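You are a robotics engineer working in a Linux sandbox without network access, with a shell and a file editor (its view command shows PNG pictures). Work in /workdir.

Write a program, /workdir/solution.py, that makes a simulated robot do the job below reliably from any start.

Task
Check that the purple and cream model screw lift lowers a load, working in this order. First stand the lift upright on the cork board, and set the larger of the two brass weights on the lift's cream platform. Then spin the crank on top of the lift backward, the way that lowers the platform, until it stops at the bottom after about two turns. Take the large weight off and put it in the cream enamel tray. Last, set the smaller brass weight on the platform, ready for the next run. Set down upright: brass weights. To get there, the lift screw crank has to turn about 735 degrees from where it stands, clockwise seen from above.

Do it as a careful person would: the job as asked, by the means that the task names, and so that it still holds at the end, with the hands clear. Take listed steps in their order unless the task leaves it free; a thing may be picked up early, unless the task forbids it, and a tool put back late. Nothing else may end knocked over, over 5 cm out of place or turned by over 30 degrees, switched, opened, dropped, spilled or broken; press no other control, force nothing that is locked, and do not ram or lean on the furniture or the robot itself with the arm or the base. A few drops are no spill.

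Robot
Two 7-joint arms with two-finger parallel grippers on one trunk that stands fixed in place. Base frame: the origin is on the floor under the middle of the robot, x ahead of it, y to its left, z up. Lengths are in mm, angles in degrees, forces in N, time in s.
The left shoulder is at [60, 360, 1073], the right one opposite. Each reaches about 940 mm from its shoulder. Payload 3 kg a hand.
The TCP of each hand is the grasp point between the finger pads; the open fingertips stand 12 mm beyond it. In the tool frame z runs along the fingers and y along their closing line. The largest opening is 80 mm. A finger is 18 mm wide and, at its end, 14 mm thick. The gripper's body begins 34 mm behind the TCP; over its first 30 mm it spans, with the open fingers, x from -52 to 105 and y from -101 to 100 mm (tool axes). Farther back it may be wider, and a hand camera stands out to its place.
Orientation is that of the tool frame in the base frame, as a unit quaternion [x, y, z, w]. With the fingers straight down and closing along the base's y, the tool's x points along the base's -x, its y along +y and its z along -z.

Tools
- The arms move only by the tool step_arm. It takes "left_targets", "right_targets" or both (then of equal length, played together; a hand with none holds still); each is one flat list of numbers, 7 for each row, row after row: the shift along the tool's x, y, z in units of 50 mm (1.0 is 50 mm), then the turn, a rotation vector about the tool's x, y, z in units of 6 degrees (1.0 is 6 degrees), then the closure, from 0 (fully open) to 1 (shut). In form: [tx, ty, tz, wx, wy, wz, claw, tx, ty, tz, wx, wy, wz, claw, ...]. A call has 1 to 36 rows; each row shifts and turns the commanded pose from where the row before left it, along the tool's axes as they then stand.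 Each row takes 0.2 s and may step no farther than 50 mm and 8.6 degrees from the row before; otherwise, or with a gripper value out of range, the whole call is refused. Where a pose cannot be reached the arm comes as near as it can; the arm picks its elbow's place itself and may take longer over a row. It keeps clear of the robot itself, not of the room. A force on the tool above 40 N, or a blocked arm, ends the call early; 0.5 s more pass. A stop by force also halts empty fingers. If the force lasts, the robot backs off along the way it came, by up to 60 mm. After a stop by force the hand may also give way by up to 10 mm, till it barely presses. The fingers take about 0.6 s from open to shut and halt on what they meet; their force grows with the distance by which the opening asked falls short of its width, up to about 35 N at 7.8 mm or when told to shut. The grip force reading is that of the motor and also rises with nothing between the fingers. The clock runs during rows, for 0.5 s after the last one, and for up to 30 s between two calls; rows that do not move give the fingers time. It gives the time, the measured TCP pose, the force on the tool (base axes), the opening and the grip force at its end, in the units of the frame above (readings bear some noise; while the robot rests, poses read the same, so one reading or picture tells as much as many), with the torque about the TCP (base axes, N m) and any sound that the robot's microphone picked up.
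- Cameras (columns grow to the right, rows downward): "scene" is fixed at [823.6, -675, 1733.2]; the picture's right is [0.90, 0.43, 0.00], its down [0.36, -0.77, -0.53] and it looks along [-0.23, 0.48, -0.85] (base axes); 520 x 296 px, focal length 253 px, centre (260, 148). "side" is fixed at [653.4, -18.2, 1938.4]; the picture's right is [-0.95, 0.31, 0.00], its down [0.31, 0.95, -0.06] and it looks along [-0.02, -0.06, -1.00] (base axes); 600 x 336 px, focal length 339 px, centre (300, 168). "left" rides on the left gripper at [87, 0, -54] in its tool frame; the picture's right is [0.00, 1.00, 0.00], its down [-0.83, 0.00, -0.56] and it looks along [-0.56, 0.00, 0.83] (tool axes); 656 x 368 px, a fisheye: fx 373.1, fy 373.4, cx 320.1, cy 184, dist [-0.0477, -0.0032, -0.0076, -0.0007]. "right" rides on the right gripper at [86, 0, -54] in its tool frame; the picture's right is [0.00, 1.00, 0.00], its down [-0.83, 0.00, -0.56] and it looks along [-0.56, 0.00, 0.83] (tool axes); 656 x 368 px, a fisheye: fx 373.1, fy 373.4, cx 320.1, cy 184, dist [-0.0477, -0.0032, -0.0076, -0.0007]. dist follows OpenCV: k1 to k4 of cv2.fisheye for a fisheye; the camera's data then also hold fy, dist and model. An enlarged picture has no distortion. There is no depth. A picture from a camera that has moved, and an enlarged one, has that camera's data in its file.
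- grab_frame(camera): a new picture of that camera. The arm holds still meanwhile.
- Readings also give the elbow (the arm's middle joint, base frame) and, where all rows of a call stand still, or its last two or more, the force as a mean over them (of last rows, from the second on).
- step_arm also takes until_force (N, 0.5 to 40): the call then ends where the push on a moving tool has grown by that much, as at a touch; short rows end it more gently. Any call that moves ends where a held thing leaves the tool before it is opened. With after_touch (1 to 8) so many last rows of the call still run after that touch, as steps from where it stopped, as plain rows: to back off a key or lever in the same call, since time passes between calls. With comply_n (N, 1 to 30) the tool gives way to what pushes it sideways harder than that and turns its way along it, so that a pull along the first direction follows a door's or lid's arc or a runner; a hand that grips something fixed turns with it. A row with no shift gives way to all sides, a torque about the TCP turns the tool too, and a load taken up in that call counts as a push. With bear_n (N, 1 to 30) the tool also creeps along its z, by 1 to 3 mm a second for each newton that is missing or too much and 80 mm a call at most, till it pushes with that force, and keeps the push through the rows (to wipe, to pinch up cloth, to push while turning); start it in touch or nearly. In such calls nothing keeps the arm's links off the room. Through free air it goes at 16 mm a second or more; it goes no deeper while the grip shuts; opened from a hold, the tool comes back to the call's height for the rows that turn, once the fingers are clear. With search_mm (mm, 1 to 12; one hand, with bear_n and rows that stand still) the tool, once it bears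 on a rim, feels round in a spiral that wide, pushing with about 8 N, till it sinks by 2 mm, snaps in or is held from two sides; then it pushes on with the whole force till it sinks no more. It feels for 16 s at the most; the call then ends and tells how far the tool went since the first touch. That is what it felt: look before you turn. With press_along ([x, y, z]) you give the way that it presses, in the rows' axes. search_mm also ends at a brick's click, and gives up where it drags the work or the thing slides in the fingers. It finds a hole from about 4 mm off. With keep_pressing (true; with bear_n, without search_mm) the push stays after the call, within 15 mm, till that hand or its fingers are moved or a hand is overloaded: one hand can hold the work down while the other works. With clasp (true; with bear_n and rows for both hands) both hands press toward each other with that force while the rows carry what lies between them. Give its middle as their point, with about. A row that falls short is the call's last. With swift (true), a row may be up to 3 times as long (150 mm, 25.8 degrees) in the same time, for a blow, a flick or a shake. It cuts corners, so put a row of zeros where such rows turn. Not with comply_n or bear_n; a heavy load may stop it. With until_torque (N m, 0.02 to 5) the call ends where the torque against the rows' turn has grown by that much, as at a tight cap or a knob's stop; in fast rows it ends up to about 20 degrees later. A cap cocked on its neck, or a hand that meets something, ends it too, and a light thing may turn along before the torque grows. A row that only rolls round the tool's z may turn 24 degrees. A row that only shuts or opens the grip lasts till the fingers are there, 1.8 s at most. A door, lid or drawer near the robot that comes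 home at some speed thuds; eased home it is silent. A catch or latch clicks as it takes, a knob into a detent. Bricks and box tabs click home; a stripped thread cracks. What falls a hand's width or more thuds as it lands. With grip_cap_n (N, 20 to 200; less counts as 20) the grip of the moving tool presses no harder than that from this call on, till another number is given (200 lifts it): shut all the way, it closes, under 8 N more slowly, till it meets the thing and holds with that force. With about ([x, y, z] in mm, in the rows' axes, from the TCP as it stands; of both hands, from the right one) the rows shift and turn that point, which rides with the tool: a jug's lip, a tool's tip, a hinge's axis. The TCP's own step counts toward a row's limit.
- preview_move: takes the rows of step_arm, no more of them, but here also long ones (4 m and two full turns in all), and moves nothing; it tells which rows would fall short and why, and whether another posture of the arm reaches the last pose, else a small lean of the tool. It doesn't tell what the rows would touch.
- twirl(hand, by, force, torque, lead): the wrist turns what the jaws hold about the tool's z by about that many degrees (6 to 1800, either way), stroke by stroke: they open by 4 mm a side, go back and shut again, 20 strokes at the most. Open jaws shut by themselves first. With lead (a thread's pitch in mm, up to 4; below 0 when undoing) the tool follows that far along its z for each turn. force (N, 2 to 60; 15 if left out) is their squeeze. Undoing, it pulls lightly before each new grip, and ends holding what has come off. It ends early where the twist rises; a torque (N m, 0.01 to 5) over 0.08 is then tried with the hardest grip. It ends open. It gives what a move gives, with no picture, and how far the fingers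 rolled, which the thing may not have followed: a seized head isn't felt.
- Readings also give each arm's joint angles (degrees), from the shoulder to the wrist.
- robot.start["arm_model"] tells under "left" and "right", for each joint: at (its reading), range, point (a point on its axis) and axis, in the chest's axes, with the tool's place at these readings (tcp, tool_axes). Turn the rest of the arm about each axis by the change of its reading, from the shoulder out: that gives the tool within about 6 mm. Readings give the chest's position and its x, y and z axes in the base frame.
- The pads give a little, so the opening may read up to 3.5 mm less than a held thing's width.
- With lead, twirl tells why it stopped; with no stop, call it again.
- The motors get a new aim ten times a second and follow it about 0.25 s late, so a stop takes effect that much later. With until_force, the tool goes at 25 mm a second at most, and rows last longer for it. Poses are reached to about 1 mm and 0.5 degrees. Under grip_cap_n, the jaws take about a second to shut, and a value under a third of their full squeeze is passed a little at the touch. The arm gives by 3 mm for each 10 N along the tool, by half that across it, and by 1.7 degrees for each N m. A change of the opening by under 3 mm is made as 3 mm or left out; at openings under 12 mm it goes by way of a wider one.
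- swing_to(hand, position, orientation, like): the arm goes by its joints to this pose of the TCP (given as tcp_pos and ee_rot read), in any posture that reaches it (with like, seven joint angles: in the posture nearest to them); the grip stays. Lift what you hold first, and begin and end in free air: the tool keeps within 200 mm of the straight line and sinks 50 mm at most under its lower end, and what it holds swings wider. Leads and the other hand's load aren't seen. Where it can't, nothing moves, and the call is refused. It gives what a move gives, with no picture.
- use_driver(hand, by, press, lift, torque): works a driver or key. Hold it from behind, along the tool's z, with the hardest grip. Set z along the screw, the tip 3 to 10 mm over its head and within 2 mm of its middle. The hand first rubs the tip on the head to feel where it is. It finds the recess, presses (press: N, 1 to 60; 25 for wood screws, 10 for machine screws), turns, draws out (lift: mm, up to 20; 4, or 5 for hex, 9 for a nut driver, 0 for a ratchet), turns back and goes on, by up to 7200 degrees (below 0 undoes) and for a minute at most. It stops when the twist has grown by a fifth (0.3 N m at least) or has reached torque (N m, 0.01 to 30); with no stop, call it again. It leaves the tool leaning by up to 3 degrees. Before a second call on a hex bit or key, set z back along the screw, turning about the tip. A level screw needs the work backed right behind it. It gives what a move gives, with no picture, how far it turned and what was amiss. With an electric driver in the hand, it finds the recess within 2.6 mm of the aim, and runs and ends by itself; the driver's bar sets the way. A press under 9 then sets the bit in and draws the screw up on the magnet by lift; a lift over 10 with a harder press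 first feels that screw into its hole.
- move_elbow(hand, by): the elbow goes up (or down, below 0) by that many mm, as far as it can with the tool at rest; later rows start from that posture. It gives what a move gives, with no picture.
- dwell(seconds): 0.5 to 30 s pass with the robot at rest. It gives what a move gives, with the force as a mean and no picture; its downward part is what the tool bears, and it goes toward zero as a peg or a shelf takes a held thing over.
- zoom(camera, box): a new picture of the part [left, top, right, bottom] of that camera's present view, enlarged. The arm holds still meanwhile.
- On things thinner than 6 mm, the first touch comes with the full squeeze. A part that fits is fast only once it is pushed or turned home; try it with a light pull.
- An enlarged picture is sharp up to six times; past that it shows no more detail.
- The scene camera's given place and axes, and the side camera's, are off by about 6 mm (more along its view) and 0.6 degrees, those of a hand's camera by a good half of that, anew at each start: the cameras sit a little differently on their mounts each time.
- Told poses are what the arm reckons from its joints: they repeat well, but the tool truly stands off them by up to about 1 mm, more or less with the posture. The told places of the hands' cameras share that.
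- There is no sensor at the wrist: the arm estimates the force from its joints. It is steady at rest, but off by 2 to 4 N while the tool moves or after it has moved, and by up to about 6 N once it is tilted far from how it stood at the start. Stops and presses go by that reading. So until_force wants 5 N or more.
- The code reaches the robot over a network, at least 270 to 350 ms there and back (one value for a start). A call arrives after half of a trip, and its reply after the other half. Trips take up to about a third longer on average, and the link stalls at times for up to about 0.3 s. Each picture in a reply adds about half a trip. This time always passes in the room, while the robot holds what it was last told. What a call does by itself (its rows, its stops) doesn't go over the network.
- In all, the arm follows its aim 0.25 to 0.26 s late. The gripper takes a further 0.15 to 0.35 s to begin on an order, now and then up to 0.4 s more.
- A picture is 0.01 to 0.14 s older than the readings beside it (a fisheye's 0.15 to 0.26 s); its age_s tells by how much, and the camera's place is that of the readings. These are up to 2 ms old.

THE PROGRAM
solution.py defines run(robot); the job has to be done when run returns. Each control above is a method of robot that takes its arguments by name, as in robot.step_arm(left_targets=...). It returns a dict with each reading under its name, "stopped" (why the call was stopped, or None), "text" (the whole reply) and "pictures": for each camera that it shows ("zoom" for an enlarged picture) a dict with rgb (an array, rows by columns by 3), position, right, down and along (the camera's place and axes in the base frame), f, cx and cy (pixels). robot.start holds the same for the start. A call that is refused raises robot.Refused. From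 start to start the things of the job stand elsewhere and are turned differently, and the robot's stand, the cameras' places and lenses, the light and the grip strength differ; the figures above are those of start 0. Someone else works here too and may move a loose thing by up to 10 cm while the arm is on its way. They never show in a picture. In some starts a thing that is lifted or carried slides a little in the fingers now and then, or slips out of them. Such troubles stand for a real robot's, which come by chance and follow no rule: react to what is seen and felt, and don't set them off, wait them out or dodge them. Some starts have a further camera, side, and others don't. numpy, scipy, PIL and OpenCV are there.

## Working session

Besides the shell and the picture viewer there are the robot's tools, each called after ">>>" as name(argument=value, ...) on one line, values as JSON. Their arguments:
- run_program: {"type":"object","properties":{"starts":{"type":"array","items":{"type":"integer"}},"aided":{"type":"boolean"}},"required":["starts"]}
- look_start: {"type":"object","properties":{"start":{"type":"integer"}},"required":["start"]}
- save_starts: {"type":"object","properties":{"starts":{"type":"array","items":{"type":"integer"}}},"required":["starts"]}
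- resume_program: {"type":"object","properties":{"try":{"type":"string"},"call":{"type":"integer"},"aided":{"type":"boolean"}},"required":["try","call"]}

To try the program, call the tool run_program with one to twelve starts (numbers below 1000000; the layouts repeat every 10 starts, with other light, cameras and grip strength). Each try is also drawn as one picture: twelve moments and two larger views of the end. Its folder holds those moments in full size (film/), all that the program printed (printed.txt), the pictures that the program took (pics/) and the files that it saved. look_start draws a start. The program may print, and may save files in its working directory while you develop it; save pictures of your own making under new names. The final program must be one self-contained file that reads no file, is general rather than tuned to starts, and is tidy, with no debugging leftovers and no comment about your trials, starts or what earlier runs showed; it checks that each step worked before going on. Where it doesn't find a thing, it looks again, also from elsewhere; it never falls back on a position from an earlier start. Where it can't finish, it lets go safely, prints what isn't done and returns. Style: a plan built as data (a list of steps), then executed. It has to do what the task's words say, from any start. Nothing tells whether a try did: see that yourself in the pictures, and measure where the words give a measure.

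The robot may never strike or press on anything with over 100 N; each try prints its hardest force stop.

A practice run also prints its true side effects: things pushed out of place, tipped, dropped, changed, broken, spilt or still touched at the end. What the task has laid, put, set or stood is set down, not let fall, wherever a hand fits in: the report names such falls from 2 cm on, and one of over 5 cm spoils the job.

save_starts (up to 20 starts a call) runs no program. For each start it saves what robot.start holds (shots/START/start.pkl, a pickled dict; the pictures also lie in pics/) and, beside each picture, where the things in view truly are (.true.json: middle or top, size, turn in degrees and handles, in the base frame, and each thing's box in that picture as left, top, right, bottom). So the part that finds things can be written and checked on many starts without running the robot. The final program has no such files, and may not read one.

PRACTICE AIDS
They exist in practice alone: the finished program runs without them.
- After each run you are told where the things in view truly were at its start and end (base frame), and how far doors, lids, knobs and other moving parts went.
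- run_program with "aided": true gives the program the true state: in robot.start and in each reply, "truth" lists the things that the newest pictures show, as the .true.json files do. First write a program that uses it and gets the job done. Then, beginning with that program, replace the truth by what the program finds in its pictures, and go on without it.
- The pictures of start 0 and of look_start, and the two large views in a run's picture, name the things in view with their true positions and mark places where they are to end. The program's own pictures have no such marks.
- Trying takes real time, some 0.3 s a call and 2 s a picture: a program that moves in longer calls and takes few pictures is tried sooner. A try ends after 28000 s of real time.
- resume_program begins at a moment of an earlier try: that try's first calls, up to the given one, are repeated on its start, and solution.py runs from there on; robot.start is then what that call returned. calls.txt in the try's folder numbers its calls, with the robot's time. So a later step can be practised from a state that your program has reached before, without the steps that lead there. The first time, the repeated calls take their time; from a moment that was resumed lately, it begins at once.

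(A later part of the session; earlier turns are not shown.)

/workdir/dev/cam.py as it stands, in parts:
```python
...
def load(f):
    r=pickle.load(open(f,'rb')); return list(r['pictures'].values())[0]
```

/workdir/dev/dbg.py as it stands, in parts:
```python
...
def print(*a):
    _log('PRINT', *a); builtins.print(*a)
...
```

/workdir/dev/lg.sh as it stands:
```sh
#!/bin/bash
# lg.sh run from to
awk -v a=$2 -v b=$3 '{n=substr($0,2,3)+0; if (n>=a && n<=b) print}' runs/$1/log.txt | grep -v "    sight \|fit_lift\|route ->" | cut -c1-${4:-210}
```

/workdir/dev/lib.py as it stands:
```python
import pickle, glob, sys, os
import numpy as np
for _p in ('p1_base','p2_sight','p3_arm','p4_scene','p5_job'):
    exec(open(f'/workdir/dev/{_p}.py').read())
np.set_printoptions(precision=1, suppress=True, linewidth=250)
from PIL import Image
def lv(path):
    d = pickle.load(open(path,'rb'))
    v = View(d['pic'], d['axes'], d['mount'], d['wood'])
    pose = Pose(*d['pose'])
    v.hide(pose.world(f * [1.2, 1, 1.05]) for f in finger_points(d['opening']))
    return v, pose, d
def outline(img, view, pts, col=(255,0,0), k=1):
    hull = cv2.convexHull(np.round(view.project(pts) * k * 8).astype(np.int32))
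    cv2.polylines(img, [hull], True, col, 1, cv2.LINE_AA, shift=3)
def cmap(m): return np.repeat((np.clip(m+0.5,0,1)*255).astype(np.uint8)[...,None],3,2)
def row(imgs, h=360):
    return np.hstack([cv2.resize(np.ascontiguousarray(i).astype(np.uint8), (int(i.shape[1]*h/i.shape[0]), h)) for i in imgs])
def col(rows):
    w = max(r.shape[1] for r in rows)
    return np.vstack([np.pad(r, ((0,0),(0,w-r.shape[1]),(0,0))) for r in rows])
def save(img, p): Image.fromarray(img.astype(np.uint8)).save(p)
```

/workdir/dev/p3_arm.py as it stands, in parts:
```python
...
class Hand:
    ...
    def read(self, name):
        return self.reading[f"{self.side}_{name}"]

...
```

View /workdir/runs/009_start110/film.png

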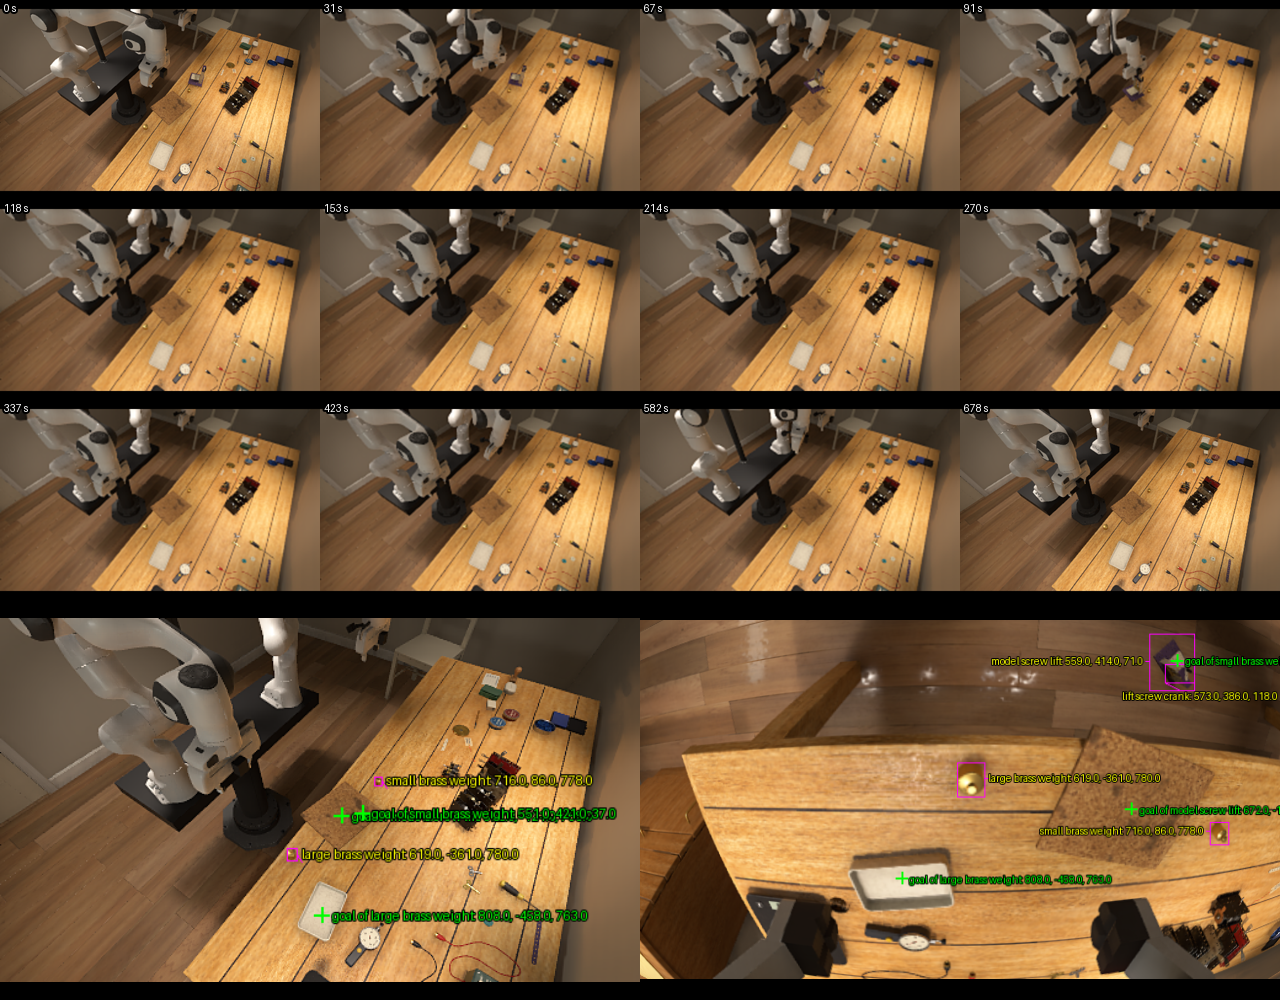

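```bash
cd /workdir; cat > /tmp/v.py <<'E'
exec(open('dev/lib.py').read())
ims=[]
for p in sys.argv[3:]:
    v,pose,d=lv('runs/'+p+'.pkl'); ims.append(v.image)
n=int(sys.argv[1]); h=int(sys.argv[2])
save(col([row(ims[i:i+n],h) for i in range(0,len(ims),n)]),'/tmp/o.png')
E
python /tmp/v.py 2 368 009_start110/c022 009_start110/c025 009_start110/c043 009_start110/c046 009_start110/c050 009_start110/c034
```

```text
(no output)
```

View /tmp/o.png

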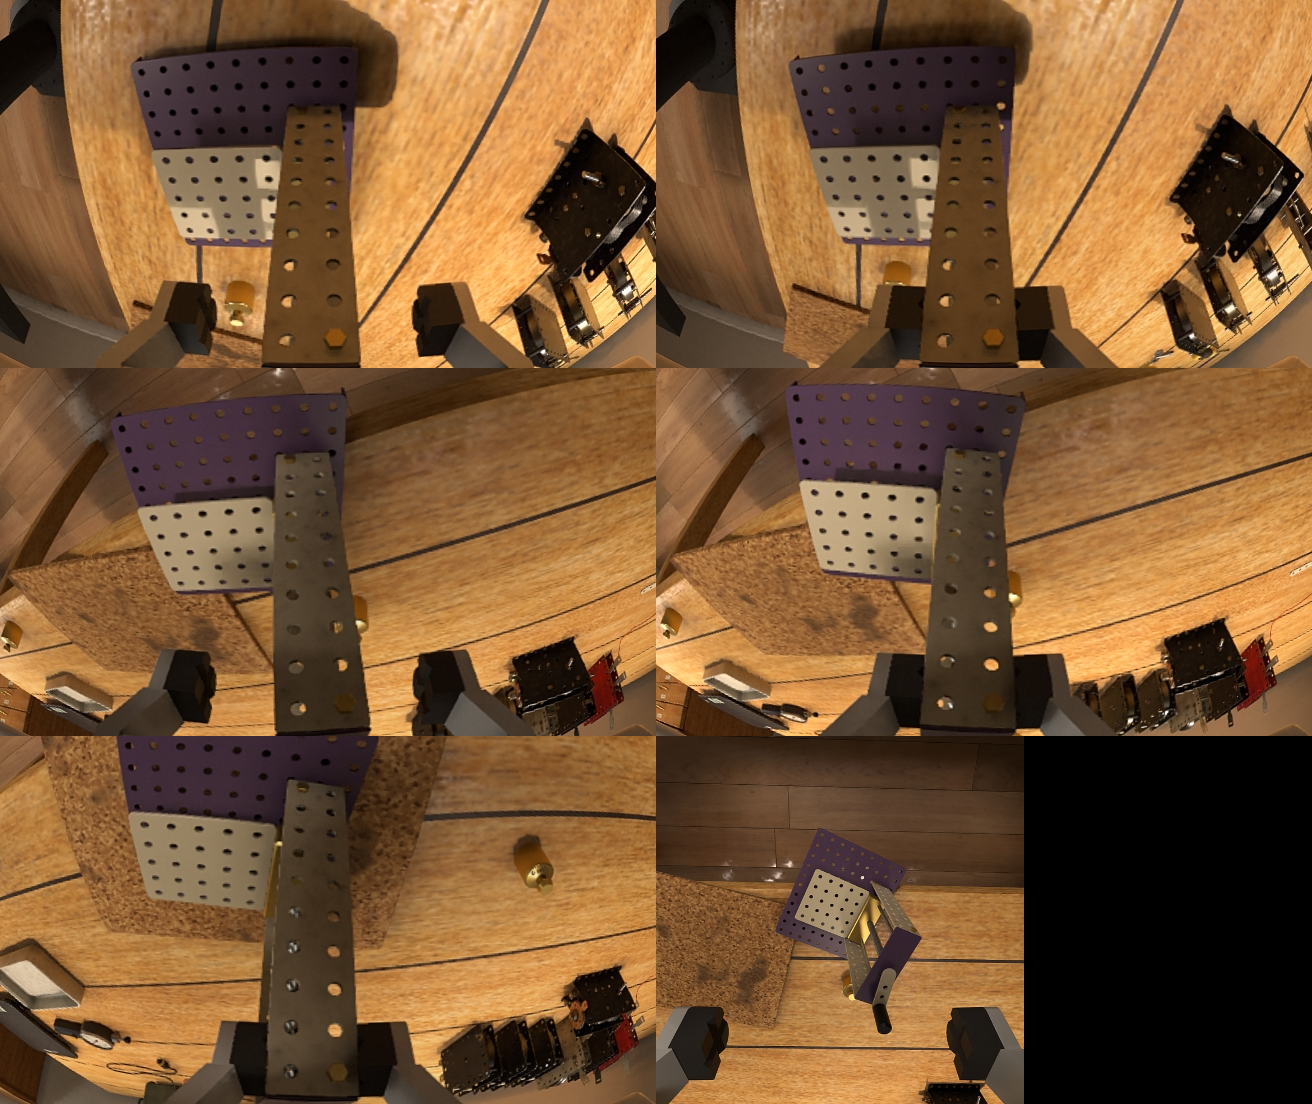

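```bash
cd /workdir; dev/lg.sh 009_start114 296 470 240 | head -100
```

```text
[296  587.4]    arm right 4 {'until_force': 10} stop: - [613.1, 38.0, 778.0] F [-1.0, 0.3, -0.8] o 45.1 J [ 40  45  -1 111  26  -3 -22] 
[297  587.4]   confirm small weight 0.85 [0. 0. 0.]
[298  589.9]    arm right 3 {} stop: - [613.1, 37.9, 778.3] F [-1.0, 0.1, -0.6] o 24.1 J [ 40  45  -1 111  26  -3 -22] 
[299  592.0]    TRUTH small brass weight [613.0, 38.0, 778.0] -> [614.0, 36.0, 800.0] 155.0 tilt 1
[300  592.0]   sag small weight 0.88 [0. 0. 0.]
[301  596.3]    TRUTH small brass weight [614.0, 36.0, 800.0] -> [748.0, 1.0, 822.0] 117.0 tilt 0
[301  596.3] INJECT ([747.7   1.5 822. ] -1.6 27.1) edge
[302  598.2]    TRUTH small brass weight [748.0, 1.0, 822.0] -> [526.0, -47.0, 772.0] -179.0 tilt 91
[303  600.0]    TRUTH small brass weight [526.0, -47.0, 772.0] -> [321.0, -191.0, 18.0] 68.0 tilt 0
[305  603.0]    arm right 3 {} stop: - [734.2, 1.2, 848.7] F [0.1, 0.9, -1.5] o 0.0 J [ 63  56 -39  90  33  23  18] 
[305  603.0] PRINT Setback in 'set the small weight on the platform': injected drop
[305  603.0] let_go 
[306  604.4]    arm right 3 {} stop: - [734.2, 1.2, 848.7] F [0.1, 0.9, -1.6] o 0.0 J [ 63  56 -39  90  33  23  18] 
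[309  609.2]   crank_travel -> -0.50 
[309  609.2]   find  right lift -> ([798.8  -0.4 768.3] -91.1) 
[348  696.9] PRINT Setback in 'set the small weight on the platform': the right hand did not arrive (out of reach)
[348  696.9] let_go 
[350  699.9]   crank_travel -> 0.00 
[350  699.9]   find  right lift -> ([798.3  -0.2 768.4] -91.1) 
[364  728.6]   find  right small weight -> ([830.2  13.8 781.4] 0.0) 9.7s
[364  728.6]   transfers -> [] 
[364  728.6]   transfers -> [] 
[364  728.6]   transfers -> [] 
[364  728.6] PRINT Setback in 'set the small weight on the platform': there is no way to carry the small weight
[364  728.6] let_go 
[366  734.3]   crank_travel -> -0.50 
[366  734.3]   find  right lift -> ([798.8  -0.5 768.4] -91.0) 
[370  739.6]   find  right small weight -> ([829.2  14.6 781.4] 0.0) 2.7s
[370  739.6]   transfers -> [] 
[370  739.6]   transfers -> [] 
[370  739.6]   transfers -> [] 
[370  739.6] PRINT Setback in 'set the small weight on the platform': there is no way to carry the small weight
[370  739.6] let_go 
[372  745.6]   crank_travel -> 0.00 
[372  745.6]   find  right lift -> ([798.8  -0.9 769.2] -91.1) 
[411  830.7]   find  right small weight -> ([827.   -7.8 782.2] -106.5) 17.7s
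[411  830.7]   transfers -> [] 
[411  830.7]   transfers -> [] 
[411  830.7]   transfers -> [] 
[411  830.7]   transfers -> [] 
[411  830.7]   transfers -> [] 
[411  830.7]   transfers -> [] 
[411  830.7] PRINT Setback in 'set the small weight on the platform': there is no way to carry the small weight
[411  830.7] let_go 
[413  836.3]   crank_travel -> -0.50 
[413  836.3]   find  right lift -> ([798.8  -0.8 768.2] -91.1) 
[417  841.6]   find  right small weight -> ([829.1  14.6 781.2] 0.0) 2.5s
[417  841.6]   transfers -> [] 
[417  841.6]   transfers -> [] 
[417  841.6]   transfers -> [] 
[417  841.6] PRINT Setback in 'set the small weight on the platform': there is no way to carry the small weight
[417  841.6] let_go 
[419  847.4]   crank_travel -> -1.00 
[419  847.4]   find  right lift -> ([798.8  -0.4 768.3] -91.1) 
[455  928.5] PRINT Setback in 'set the small weight on the platform': the right hand did not arrive (out of reach)
[455  928.5] let_go 
[456  929.5] PRINT Setback in 'set the small weight on the platform': the right hand did not arrive (out of reach)
[456  929.5] let_go 
[457  930.6] PRINT Setback in 'set the small weight on the platform': the right hand did not arrive (out of reach)
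[457  930.6] let_go 
[458  931.6] PRINT Setback in 'set the small weight on the platform': the right hand did not arrive (out of reach)
[458  931.6] let_go 
[459  932.6] PRINT Setback in 'set the small weight on the platform': the right hand did not arrive (out of reach)
[459  932.6] let_go 
[461  934.7] PRINT Not done: set the small weight on the platform
[461  934.7] END cpu 130
```

```bash
cd /workdir; python - <<'E'
exec(open('dev/lib.py').read())
for p in sorted(glob.glob('runs/009_start114/c3[1-5]*.pkl'))+sorted(glob.glob('runs/009_start114/c4[2-6]*.pkl')):
    d=pickle.load(open(p,'rb')); print(p[-8:-4],d['side'],np.round(d['pose'][0]),np.round(d['pose'][1:]),end=' | ')
E
sed -n 450,461p runs/009_start114/calls.txt
```

```text
c311 right [ 658.    5. 1005.] [-2. -0.] | c313 right [ 700.  -76. 1006.] [58. -0.] | c315 right [ 544. -200. 1170.] [-0. -5.] | c317 right [ 546. -368. 1004.] [-37.  -0.] | c319 right [ 534. -470. 1005.] [23. -0.] | c321 right [ 428. -340. 1004.] [-35.   1.] | c323 right [ 420. -445. 1005.] [25. -0.] | c327 left [ 546.  198. 1170.] [ 0. -5.] | c331 right [ 367.  386. 1004.] [19. 36.] | c334 right [ 756.   48. 1005.] [79. 36.] | c336 right [ 341.  400. 1006.] [21. 36.] | c339 right [ 741.   78. 1005.] [81. 36.] | c342 right [ 500.  -20. 1151.] [20. -5.] | c345 right [ 546. -367. 1005.] [-37.   0.] | c347 right [ 534. -471. 1006.] [23. -0.] | c350 right [ 711.    1. 1054.] [-1. -0.] | c352 right [ 658.    4. 1004.] [-3.  0.] | c354 right [ 700.  -75. 1005.] [58. -1.] | c356 right [ 544. -200. 1170.] [-0. -5.] | c358 right [ 546. -369. 1006.] [-37.  -0.] | c421 right [ 718.   23. 1005.] [-4.  4.] | c423 right [ 767.  -78. 1004.] [56.  4.] | c425 right [ 546. -200. 1170.] [-0. -5.] | c427 right [ 546. -368. 1006.] [-37.  -0.] | c429 right [ 534.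 -470. 1005.] [24. -0.] | c432 right [ 718.    7. 1005.] [-6.  8.] | c434 right [ 773. -113. 1006.] [54.  8.] | c437 left [ 545.  200. 1169.] [ 0. -5.] | c441 right [ 366.  385. 1004.] [19. 36.] | c443 right [ 755.   48. 1006.] [79. 36.] | c446 right [ 340.  399. 1005.] [21. 36.] | c448 right [ 740.   77. 1006.] [82. 36.] | c450 right [ 499.  -19. 1150.] [20. -5.] | c452 right [ 544. -368. 1005.] [-37.  -0.] | c454 right [ 533. -471. 1006.] [23.  0.] | 450 914.7 s grab_frame
451 917.9 s step_arm
452 918.2 s zoom
453 920.8 s step_arm
454 921.1 s zoom
455 928.5 s step_arm
456 929.5 s step_arm
457 930.6 s step_arm
458 931.6 s step_arm
459 932.6 s step_arm
460 933.7 s step_arm
461 934.7 s step_arm
```

View /workdir/runs/009_start114/film.png

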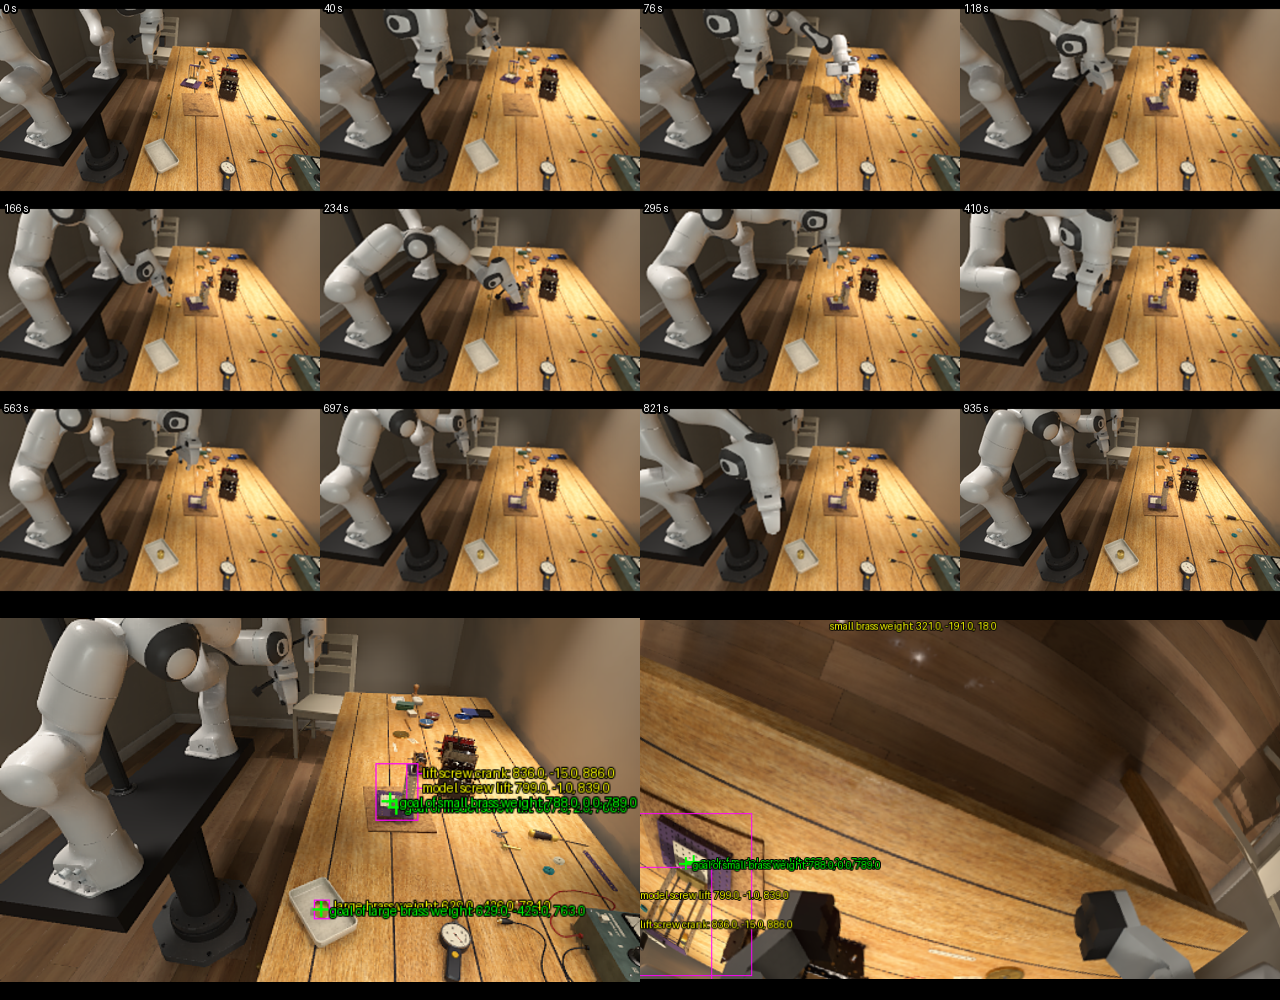

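```bash
cd /workdir; for f in runs/009_start115/log.txt runs/007_start14/log.txt; do grep -B6 -A1 "held thing left the tool;\|held thing left the tool " $f | grep -v "let_go\|PRINT\|confirm" | cut -c1-230; done; grep -h "sag .*-[0-9][0-9]\." runs/007*/log.txt runs/009*/log.txt | head -20
```

```text
[ 24   46.7]    arm left 3 {} stop: - [727.4, 174.0, 886.6] F [-1.7, -0.1, -0.8] o 25.3 J [  -8   46   28   81  -10   66 -127] 
[ 25   48.2]    TRUTH model screw lift [679.0, 185.0, 831.0] -> [678.0, 186.0, 853.0] -146.0 tilt 0
[ 26   48.2]   sag lift 0.87 [0. 0. 0.]
[ 27   50.6]    TRUTH model screw lift [678.0, 186.0, 853.0] -> [688.0, 153.0, 831.0] -132.0 tilt 0
[ 27   50.6]    TRUTH crank 732.7
[ 27   50.6]    arm left 17 {} stop: stopped in row 7 (left hand): the held thing left the tool; the commanded p [742.3, 147.0, 915.8] F [-0.5, -0.1, -0.2] o 0.0 J [ -4  43  25  83  -3  60 -98] 
--
[ 73  142.8]    arm right 4 {'until_force': 10} stop: - [615.0, -132.5, 778.0] F [-0.7, 0.7, 1.4] o 52.0 J [  6  40  26 118  74 -11 -88] 
[ 75  145.4]    arm right 3 {} stop: - [614.9, -132.6, 778.0] F [0.3, 1.1, 1.0] o 32.0 J [  6  40  26 118  74 -11 -88] 
[ 76  147.8]    TRUTH large brass weight [613.0, -133.0, 780.0] -> [614.0, -133.0, 802.0] 143.0 tilt 0
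[ 77  147.8]   sag large weight 0.96 [0. 0. 0.]
[ 78  150.3]    TRUTH large brass weight [614.0, -133.0, 802.0] -> [634.0, -134.0, 780.0] 148.0 tilt 0
[ 78  150.3]    arm right 16 {} stop: stopped in row 5 (right hand): the held thing left the tool; the commanded  [677.5, -128.7, 805.8] F [0.1, 1.2, 1.0] o 0.0 J [ 18  38   5 111  55  13 -84] 
--
[279  551.4]    arm right 3 {} stop: - [716.1, -47.2, 798.4] F [-0.6, 1.0, 1.2] o 24.1 J [ 19  47   7  95 -64  24  90] 
[280  552.9]    TRUTH small brass weight [715.0, -47.0, 793.0] -> [715.0, -46.0, 816.0] -101.0 tilt 90
[281  552.9]   sag small weight(lying0) 0.88 [0. 0. 0.]
[282  557.3]    TRUTH small brass weight [715.0, -46.0, 816.0] -> [604.0, -75.0, 801.0] -50.0 tilt 52
[283  558.8]    TRUTH small brass weight [604.0, -75.0, 801.0] -> [586.0, -87.0, 772.0] -95.0 tilt 90
[283  558.8]    arm right 8 {} stop: stopped in row 4 (right hand): the held thing left the tool; the commanded  [590.5, -96.5, 805.0] F [1.2, 0.9, 0.5] o 0.0 J [-10  49  38  98 -16  63  44] 
[284  560.2]    arm right 3 {} stop: - [590.5, -96.5, 805.0] F [1.4, 1.5, -0.2] o 0.0 J [-10  48  38  98 -16  63  44] 
[190  374.6]   sag large weight 0.75 [ 0.  0. -4.]
[191  380.1]    TRUTH large brass weight [786.0, 5.0, 832.0] -> [668.0, -211.0, 828.0] 39.0 tilt 1
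[192  380.1]   sag large weight 0.92 [0. 0. 2.]
[193  383.1]    TRUTH large brass weight [668.0, -212.0, 828.0] -> [675.0, -360.0, 776.0] -9.0 tilt 90
[193  383.1]    TRUTH enamel parts tray.top [630.0, -424.0, 763.0] -> [623.0, -434.0, 763.0] 131.0 tilt None
[193  383.1]    TRUTH enamel parts tray [630.0, -424.0, 772.0] -> [623.0, -434.0, 772.0] 133.0 tilt 0
[193  383.1]    arm right 14 {} stop: stopped in row 10 (right hand): the held thing left the tool; the commanded [642.6, -350.5, 824.3] F [0.2, 2.1, 2.1] o 13.4 J [ 51  39 -46 124  98  27 -92] 
[194  389.7]    TRUTH large brass weight [675.0, -360.0, 776.0] -> [681.0, -361.0, 776.0] -8.0 tilt 90
[169  337.0]   sag large weight 0.70 [  0.   0. -22.]
```

```bash
cd /workdir; for s in 112 113; do grep -B22 -A3 "did not close" runs/009_start$s/log.txt | grep -v "sight\|fit_lift\|route" | cut -c1-200; echo; done; cat dev/t15.py dev/load.py | head -60
```

```text
[223  462.9] INJECT ([ 733.7 -390.5  817.6] 68.9 26.9) edge
[224  464.9]    TRUTH large brass weight [735.0, -390.0, 819.0] -> [724.0, -339.0, 776.0] -175.0 tilt 128
[227  470.1]    arm right 3 {} stop: - [729.1, -403.9, 844.1] F [0.4, 1.6, -0.3] o 0.0 J [  23   45  -38   99   67   58 -119] 
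[227  470.1] PRINT Setback in 'put the large weight in the tray': injected drop
[227  470.1] let_go 
[228  471.7]    arm right 3 {} stop: - [729.1, -403.9, 844.1] F [0.7, 1.8, -0.3] o 0.0 J [  23   45  -38   99   67   58 -119] 
[231  477.3]   find  right tray -> ([ 716.1 -442.5  760. ] -1.0) 
[235  483.1]   find  right large weight -> ([ 723.9 -345.6  760. ] 132.5) 2.6s
[235  483.1]   transfers -> [] 
[235  483.1]   transfers -> [] 
[235  483.1]   transfers -> [13.0] 
[236  483.1] carry  large weight T13.0 right g([ 0.  0. 18.] 0.0 18.0) take([ 723.9 -345.6  778. ] 132.5 18.0) put([ 690. -300.  778.] 77.4 -46.0) z806
[238  492.1]   confirm large weight(lying1) 0.45 [6. 0. 0.]
[239  496.0]    arm right 4 {'until_force': 10} stop: - [735.0, -358.3, 829.5] F [-0.1, 3.0, 0.5] o 43.9 J [  20   52  -30   82   38   71 -155] 
[240  496.0]   confirm large weight(lying1) 0.42 [ 0. -6.  0.]
[241  499.8]    TRUTH large brass weight [724.0, -339.0, 776.0] -> [724.0, -342.0, 777.0] -180.0 tilt 117
[241  499.8]    arm right 4 {'until_force': 10} stop: - [723.3, -345.0, 778.3] F [-0.4, 1.4, -0.2] o 43.9 J [  20   55  -29   84   41   66 -156] 
[242  499.8]   confirm large weight(lying1) 0.54 [0. 0. 0.]
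[243  502.8]    TRUTH large brass weight [724.0, -342.0, 777.0] -> [724.0, -340.0, 776.0] -171.0 tilt 125
[243  502.8]    arm right 3 {} stop: - [723.4, -345.5, 779.0] F [-1.5, 1.6, 2.1] o 40.0 J [  20   55  -29   84   41   66 -156] 
[243  502.8] PRINT Setback in 'put the large weight in the tray': the fingers did not close on the large weight
[243  502.8] let_go 
[244  504.2]    arm right 3 {} stop: - [723.5, -345.5, 779.0] F [-1.4, 1.9, 1.9] o 40.0 J [  20   55  -29   84   41   66 -156] 
[245  505.7]    arm right 36 {'until_force': 6.0} stop: stopped in row 3 (right hand): the force on the tool changed by as much as  [723.6, -345.6, 779.0] F [-0.2, 1.5, -0.6] o 40.0 J [  20   55  -29 

[214  427.8]    arm right 3 {} stop: - [670.8, -48.3, 807.3] F [-0.4, -0.8, 0.8] o 31.6 J [-26  63  52 103 -48  26 -29] 
[215  429.2]    TRUTH large brass weight [671.0, -47.0, 810.0] -> [670.0, -47.0, 832.0] 32.0 tilt 0
[216  429.2]   sag large weight 0.47 [ 0.  0. -4.]
[217  431.6]    TRUTH large brass weight [670.0, -47.0, 832.0] -> [691.0, -99.0, 820.0] 11.0 tilt 0
[217  431.6] INJECT ([ 691.  -100.4  817.6] 53.5 27.2) edge
[218  433.4]    TRUTH large brass weight [691.0, -99.0, 820.0] -> [684.0, -168.0, 776.0] -57.0 tilt 90
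[221  438.2]    arm right 3 {} stop: - [682.5, -111.3, 844.0] F [0.1, 0.6, -0.9] o 0.0 J [-27  49  46 112 -50  16  -5] 
[221  438.2] PRINT Setback in 'put the large weight in the tray': injected drop
[221  438.2] let_go 
[222  439.7]    arm right 3 {} stop: - [682.5, -111.3, 844.0] F [-0.1, 0.5, -0.7] o 0.0 J [-27  49  46 112 -50  16  -5] 
[225  444.3]   find  right tray -> ([ 765.1 -296.9  760. ] 42.5) 
[229  449.8]   find  right large weight -> ([ 689.7 -163.   760. ] 0.0) 5.2s
[229  449.8]   transfers -> [10.0, 11.0, 15.2] 
[230  449.8] carry  large weight T10.0 right g([ 0.  0. 18.] 0.0 0.0) take([ 689.7 -163.   778. ] 89.4 0.0) put([ 765.1 -296.9  781. ] -18.9 0.0) z818
[232  459.8]   confirm large weight 0.53 [0. 0. 0.]
[233  463.4]    arm right 4 {'until_force': 10} stop: - [689.8, -162.9, 833.4] F [-0.9, 0.2, 0.8] o 52.0 J [-28  56  55  98 -55  57 -42] 
[234  463.4]   confirm large weight 0.53 [0. 0. 0.]
[235  467.0]    arm right 4 {'until_force': 10} stop: - [689.3, -162.8, 777.7] F [0.0, -1.4, 2.6] o 52.0 J [-26  61  51  96 -58  53 -40] 
[236  467.0]   confirm large weight 0.46 [0. 0. 0.]
[237  469.4]    arm right 3 {} stop: - [689.2, -162.8, 777.9] F [-0.4, -1.3, 2.7] o 38.4 J [-26  61  51  96 -58  53 -40] 
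[237  469.4] PRINT Setback in 'put the large weight in the tray': the fingers did not close on the large weight
[237  469.4] let_go 
[238  470.9]    arm right 3 {} stop: - [689.2, -162.8, 777.9] F [-0.4, -1.9, 2.8] o 38.4 J [-26  61  51  96 -58  53 -40] 
[239  472.2]    arm right 36 {'until_force': 6.0} stop: stopped in row 3 (right hand): the force on the tool changed by as much as  [689.3, -162.8, 777.9] F [-0.2, -1.7, 2.5] o 38.4 J [-26  61  51  96

exec(open('/workdir/dev/load.py').read())
mounts=pickle.load(open('tmp/mounts.pkl','rb'))
for run in sorted(glob.glob('runs/00[45]_start*')):
    ds=[ld(f) for f in sorted(glob.glob(run+'/*_survey.pkl'))[:2]]; t0=time.time(); o=[]
    for th in THINGS:
        ss=sorted([s for d in ds for s in search(d['view'],th,760)],key=lambda s:-s.score); t=tp(ds[1],NAMES[th])
        good=[s for s in ss if gap(s.place.at,t.at)<20 and (not th.period or abs((s.place.yaw-t.yaw+th.period/2)%th.period-th.period/2)<6)]
        bad=[s for s in ss if not any(s is g for g in good)]
        o.append(f"{th.name[:5]} {best_of(good).score:.2f}/{best_of(bad).score:.2f}")
    c=[]
    for f in sorted(glob.glob(run+'/*_loadedz.pkl')+glob.glob(run+'/*_crankedz.pkl')+glob.glob(run+'/*_donez.pkl')+glob.glob(run+'/*_liftz.pkl')):
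        d=pickle.load(open(f,'rb')); d=ld(f,mounts[run,d['side']]); v=d['view']; t=tp(d,'model screw lift'); s=sight(v,LIFT,t.at+[10,5,0],40); p,_,e=fit_lift([base_holes(v,s.place)],s.place)
        c.append(round(crank_travel(v,p)-d['truth']['lift screw crank']['now']))
    print(run[-7:],*o,c,'%.1fs'%(time.time()-t0))
import pickle,glob,time,sys,os
src=''.join(open(f'/workdir/dev/{n}.py').read() for n in ('p1_base','p2_sight'))
exec(compile(src,'sol','exec'))
np.set_printoptions(precision=1,suppress=True,linewidth=200)
_wood={}
def ld(f,mount=None):
    d=pickle.load(open(f,'rb')); run=os.path.dirname(f)
    if (run,d['side']) not in _wood:
        for g in sorted(glob.glob(run+'/*_survey.pkl'))[:2]:
            e=pickle.load(open(g,'rb')); _wood[run,e['side']]=wood_colour(e['pic']['rgb'])
    v=d['view']=View(d['pic'],d['axes'],np.zeros(6) if mount is None else mount,_wood[run,d['side']]); o=d['opening']/2
    v.hide([Pose(*d['pose']).world(np.vstack([grid([-10,10],[o,o+15],[13]),grid([-12,12],[o,o+28],[-34])])*[1,sg,1]) for sg in (-1,1)])
    return d
def tp(d,name):
    T=d['truth']
    if name in T: t=T[name]; return Place(vec(*t['centre'][:2],t['foot_top_z'][0]),t['yaw'])
    t=T[name+'.top']; return Place(vec(*t['top'][:2],760),t['yaw']+1.2)
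NAMES={LIFT:'model screw lift',BOARD:'cork work board',TRAY:'enamel parts tray',LARGE:'large brass weight',SMALL:'small brass weight'}
```

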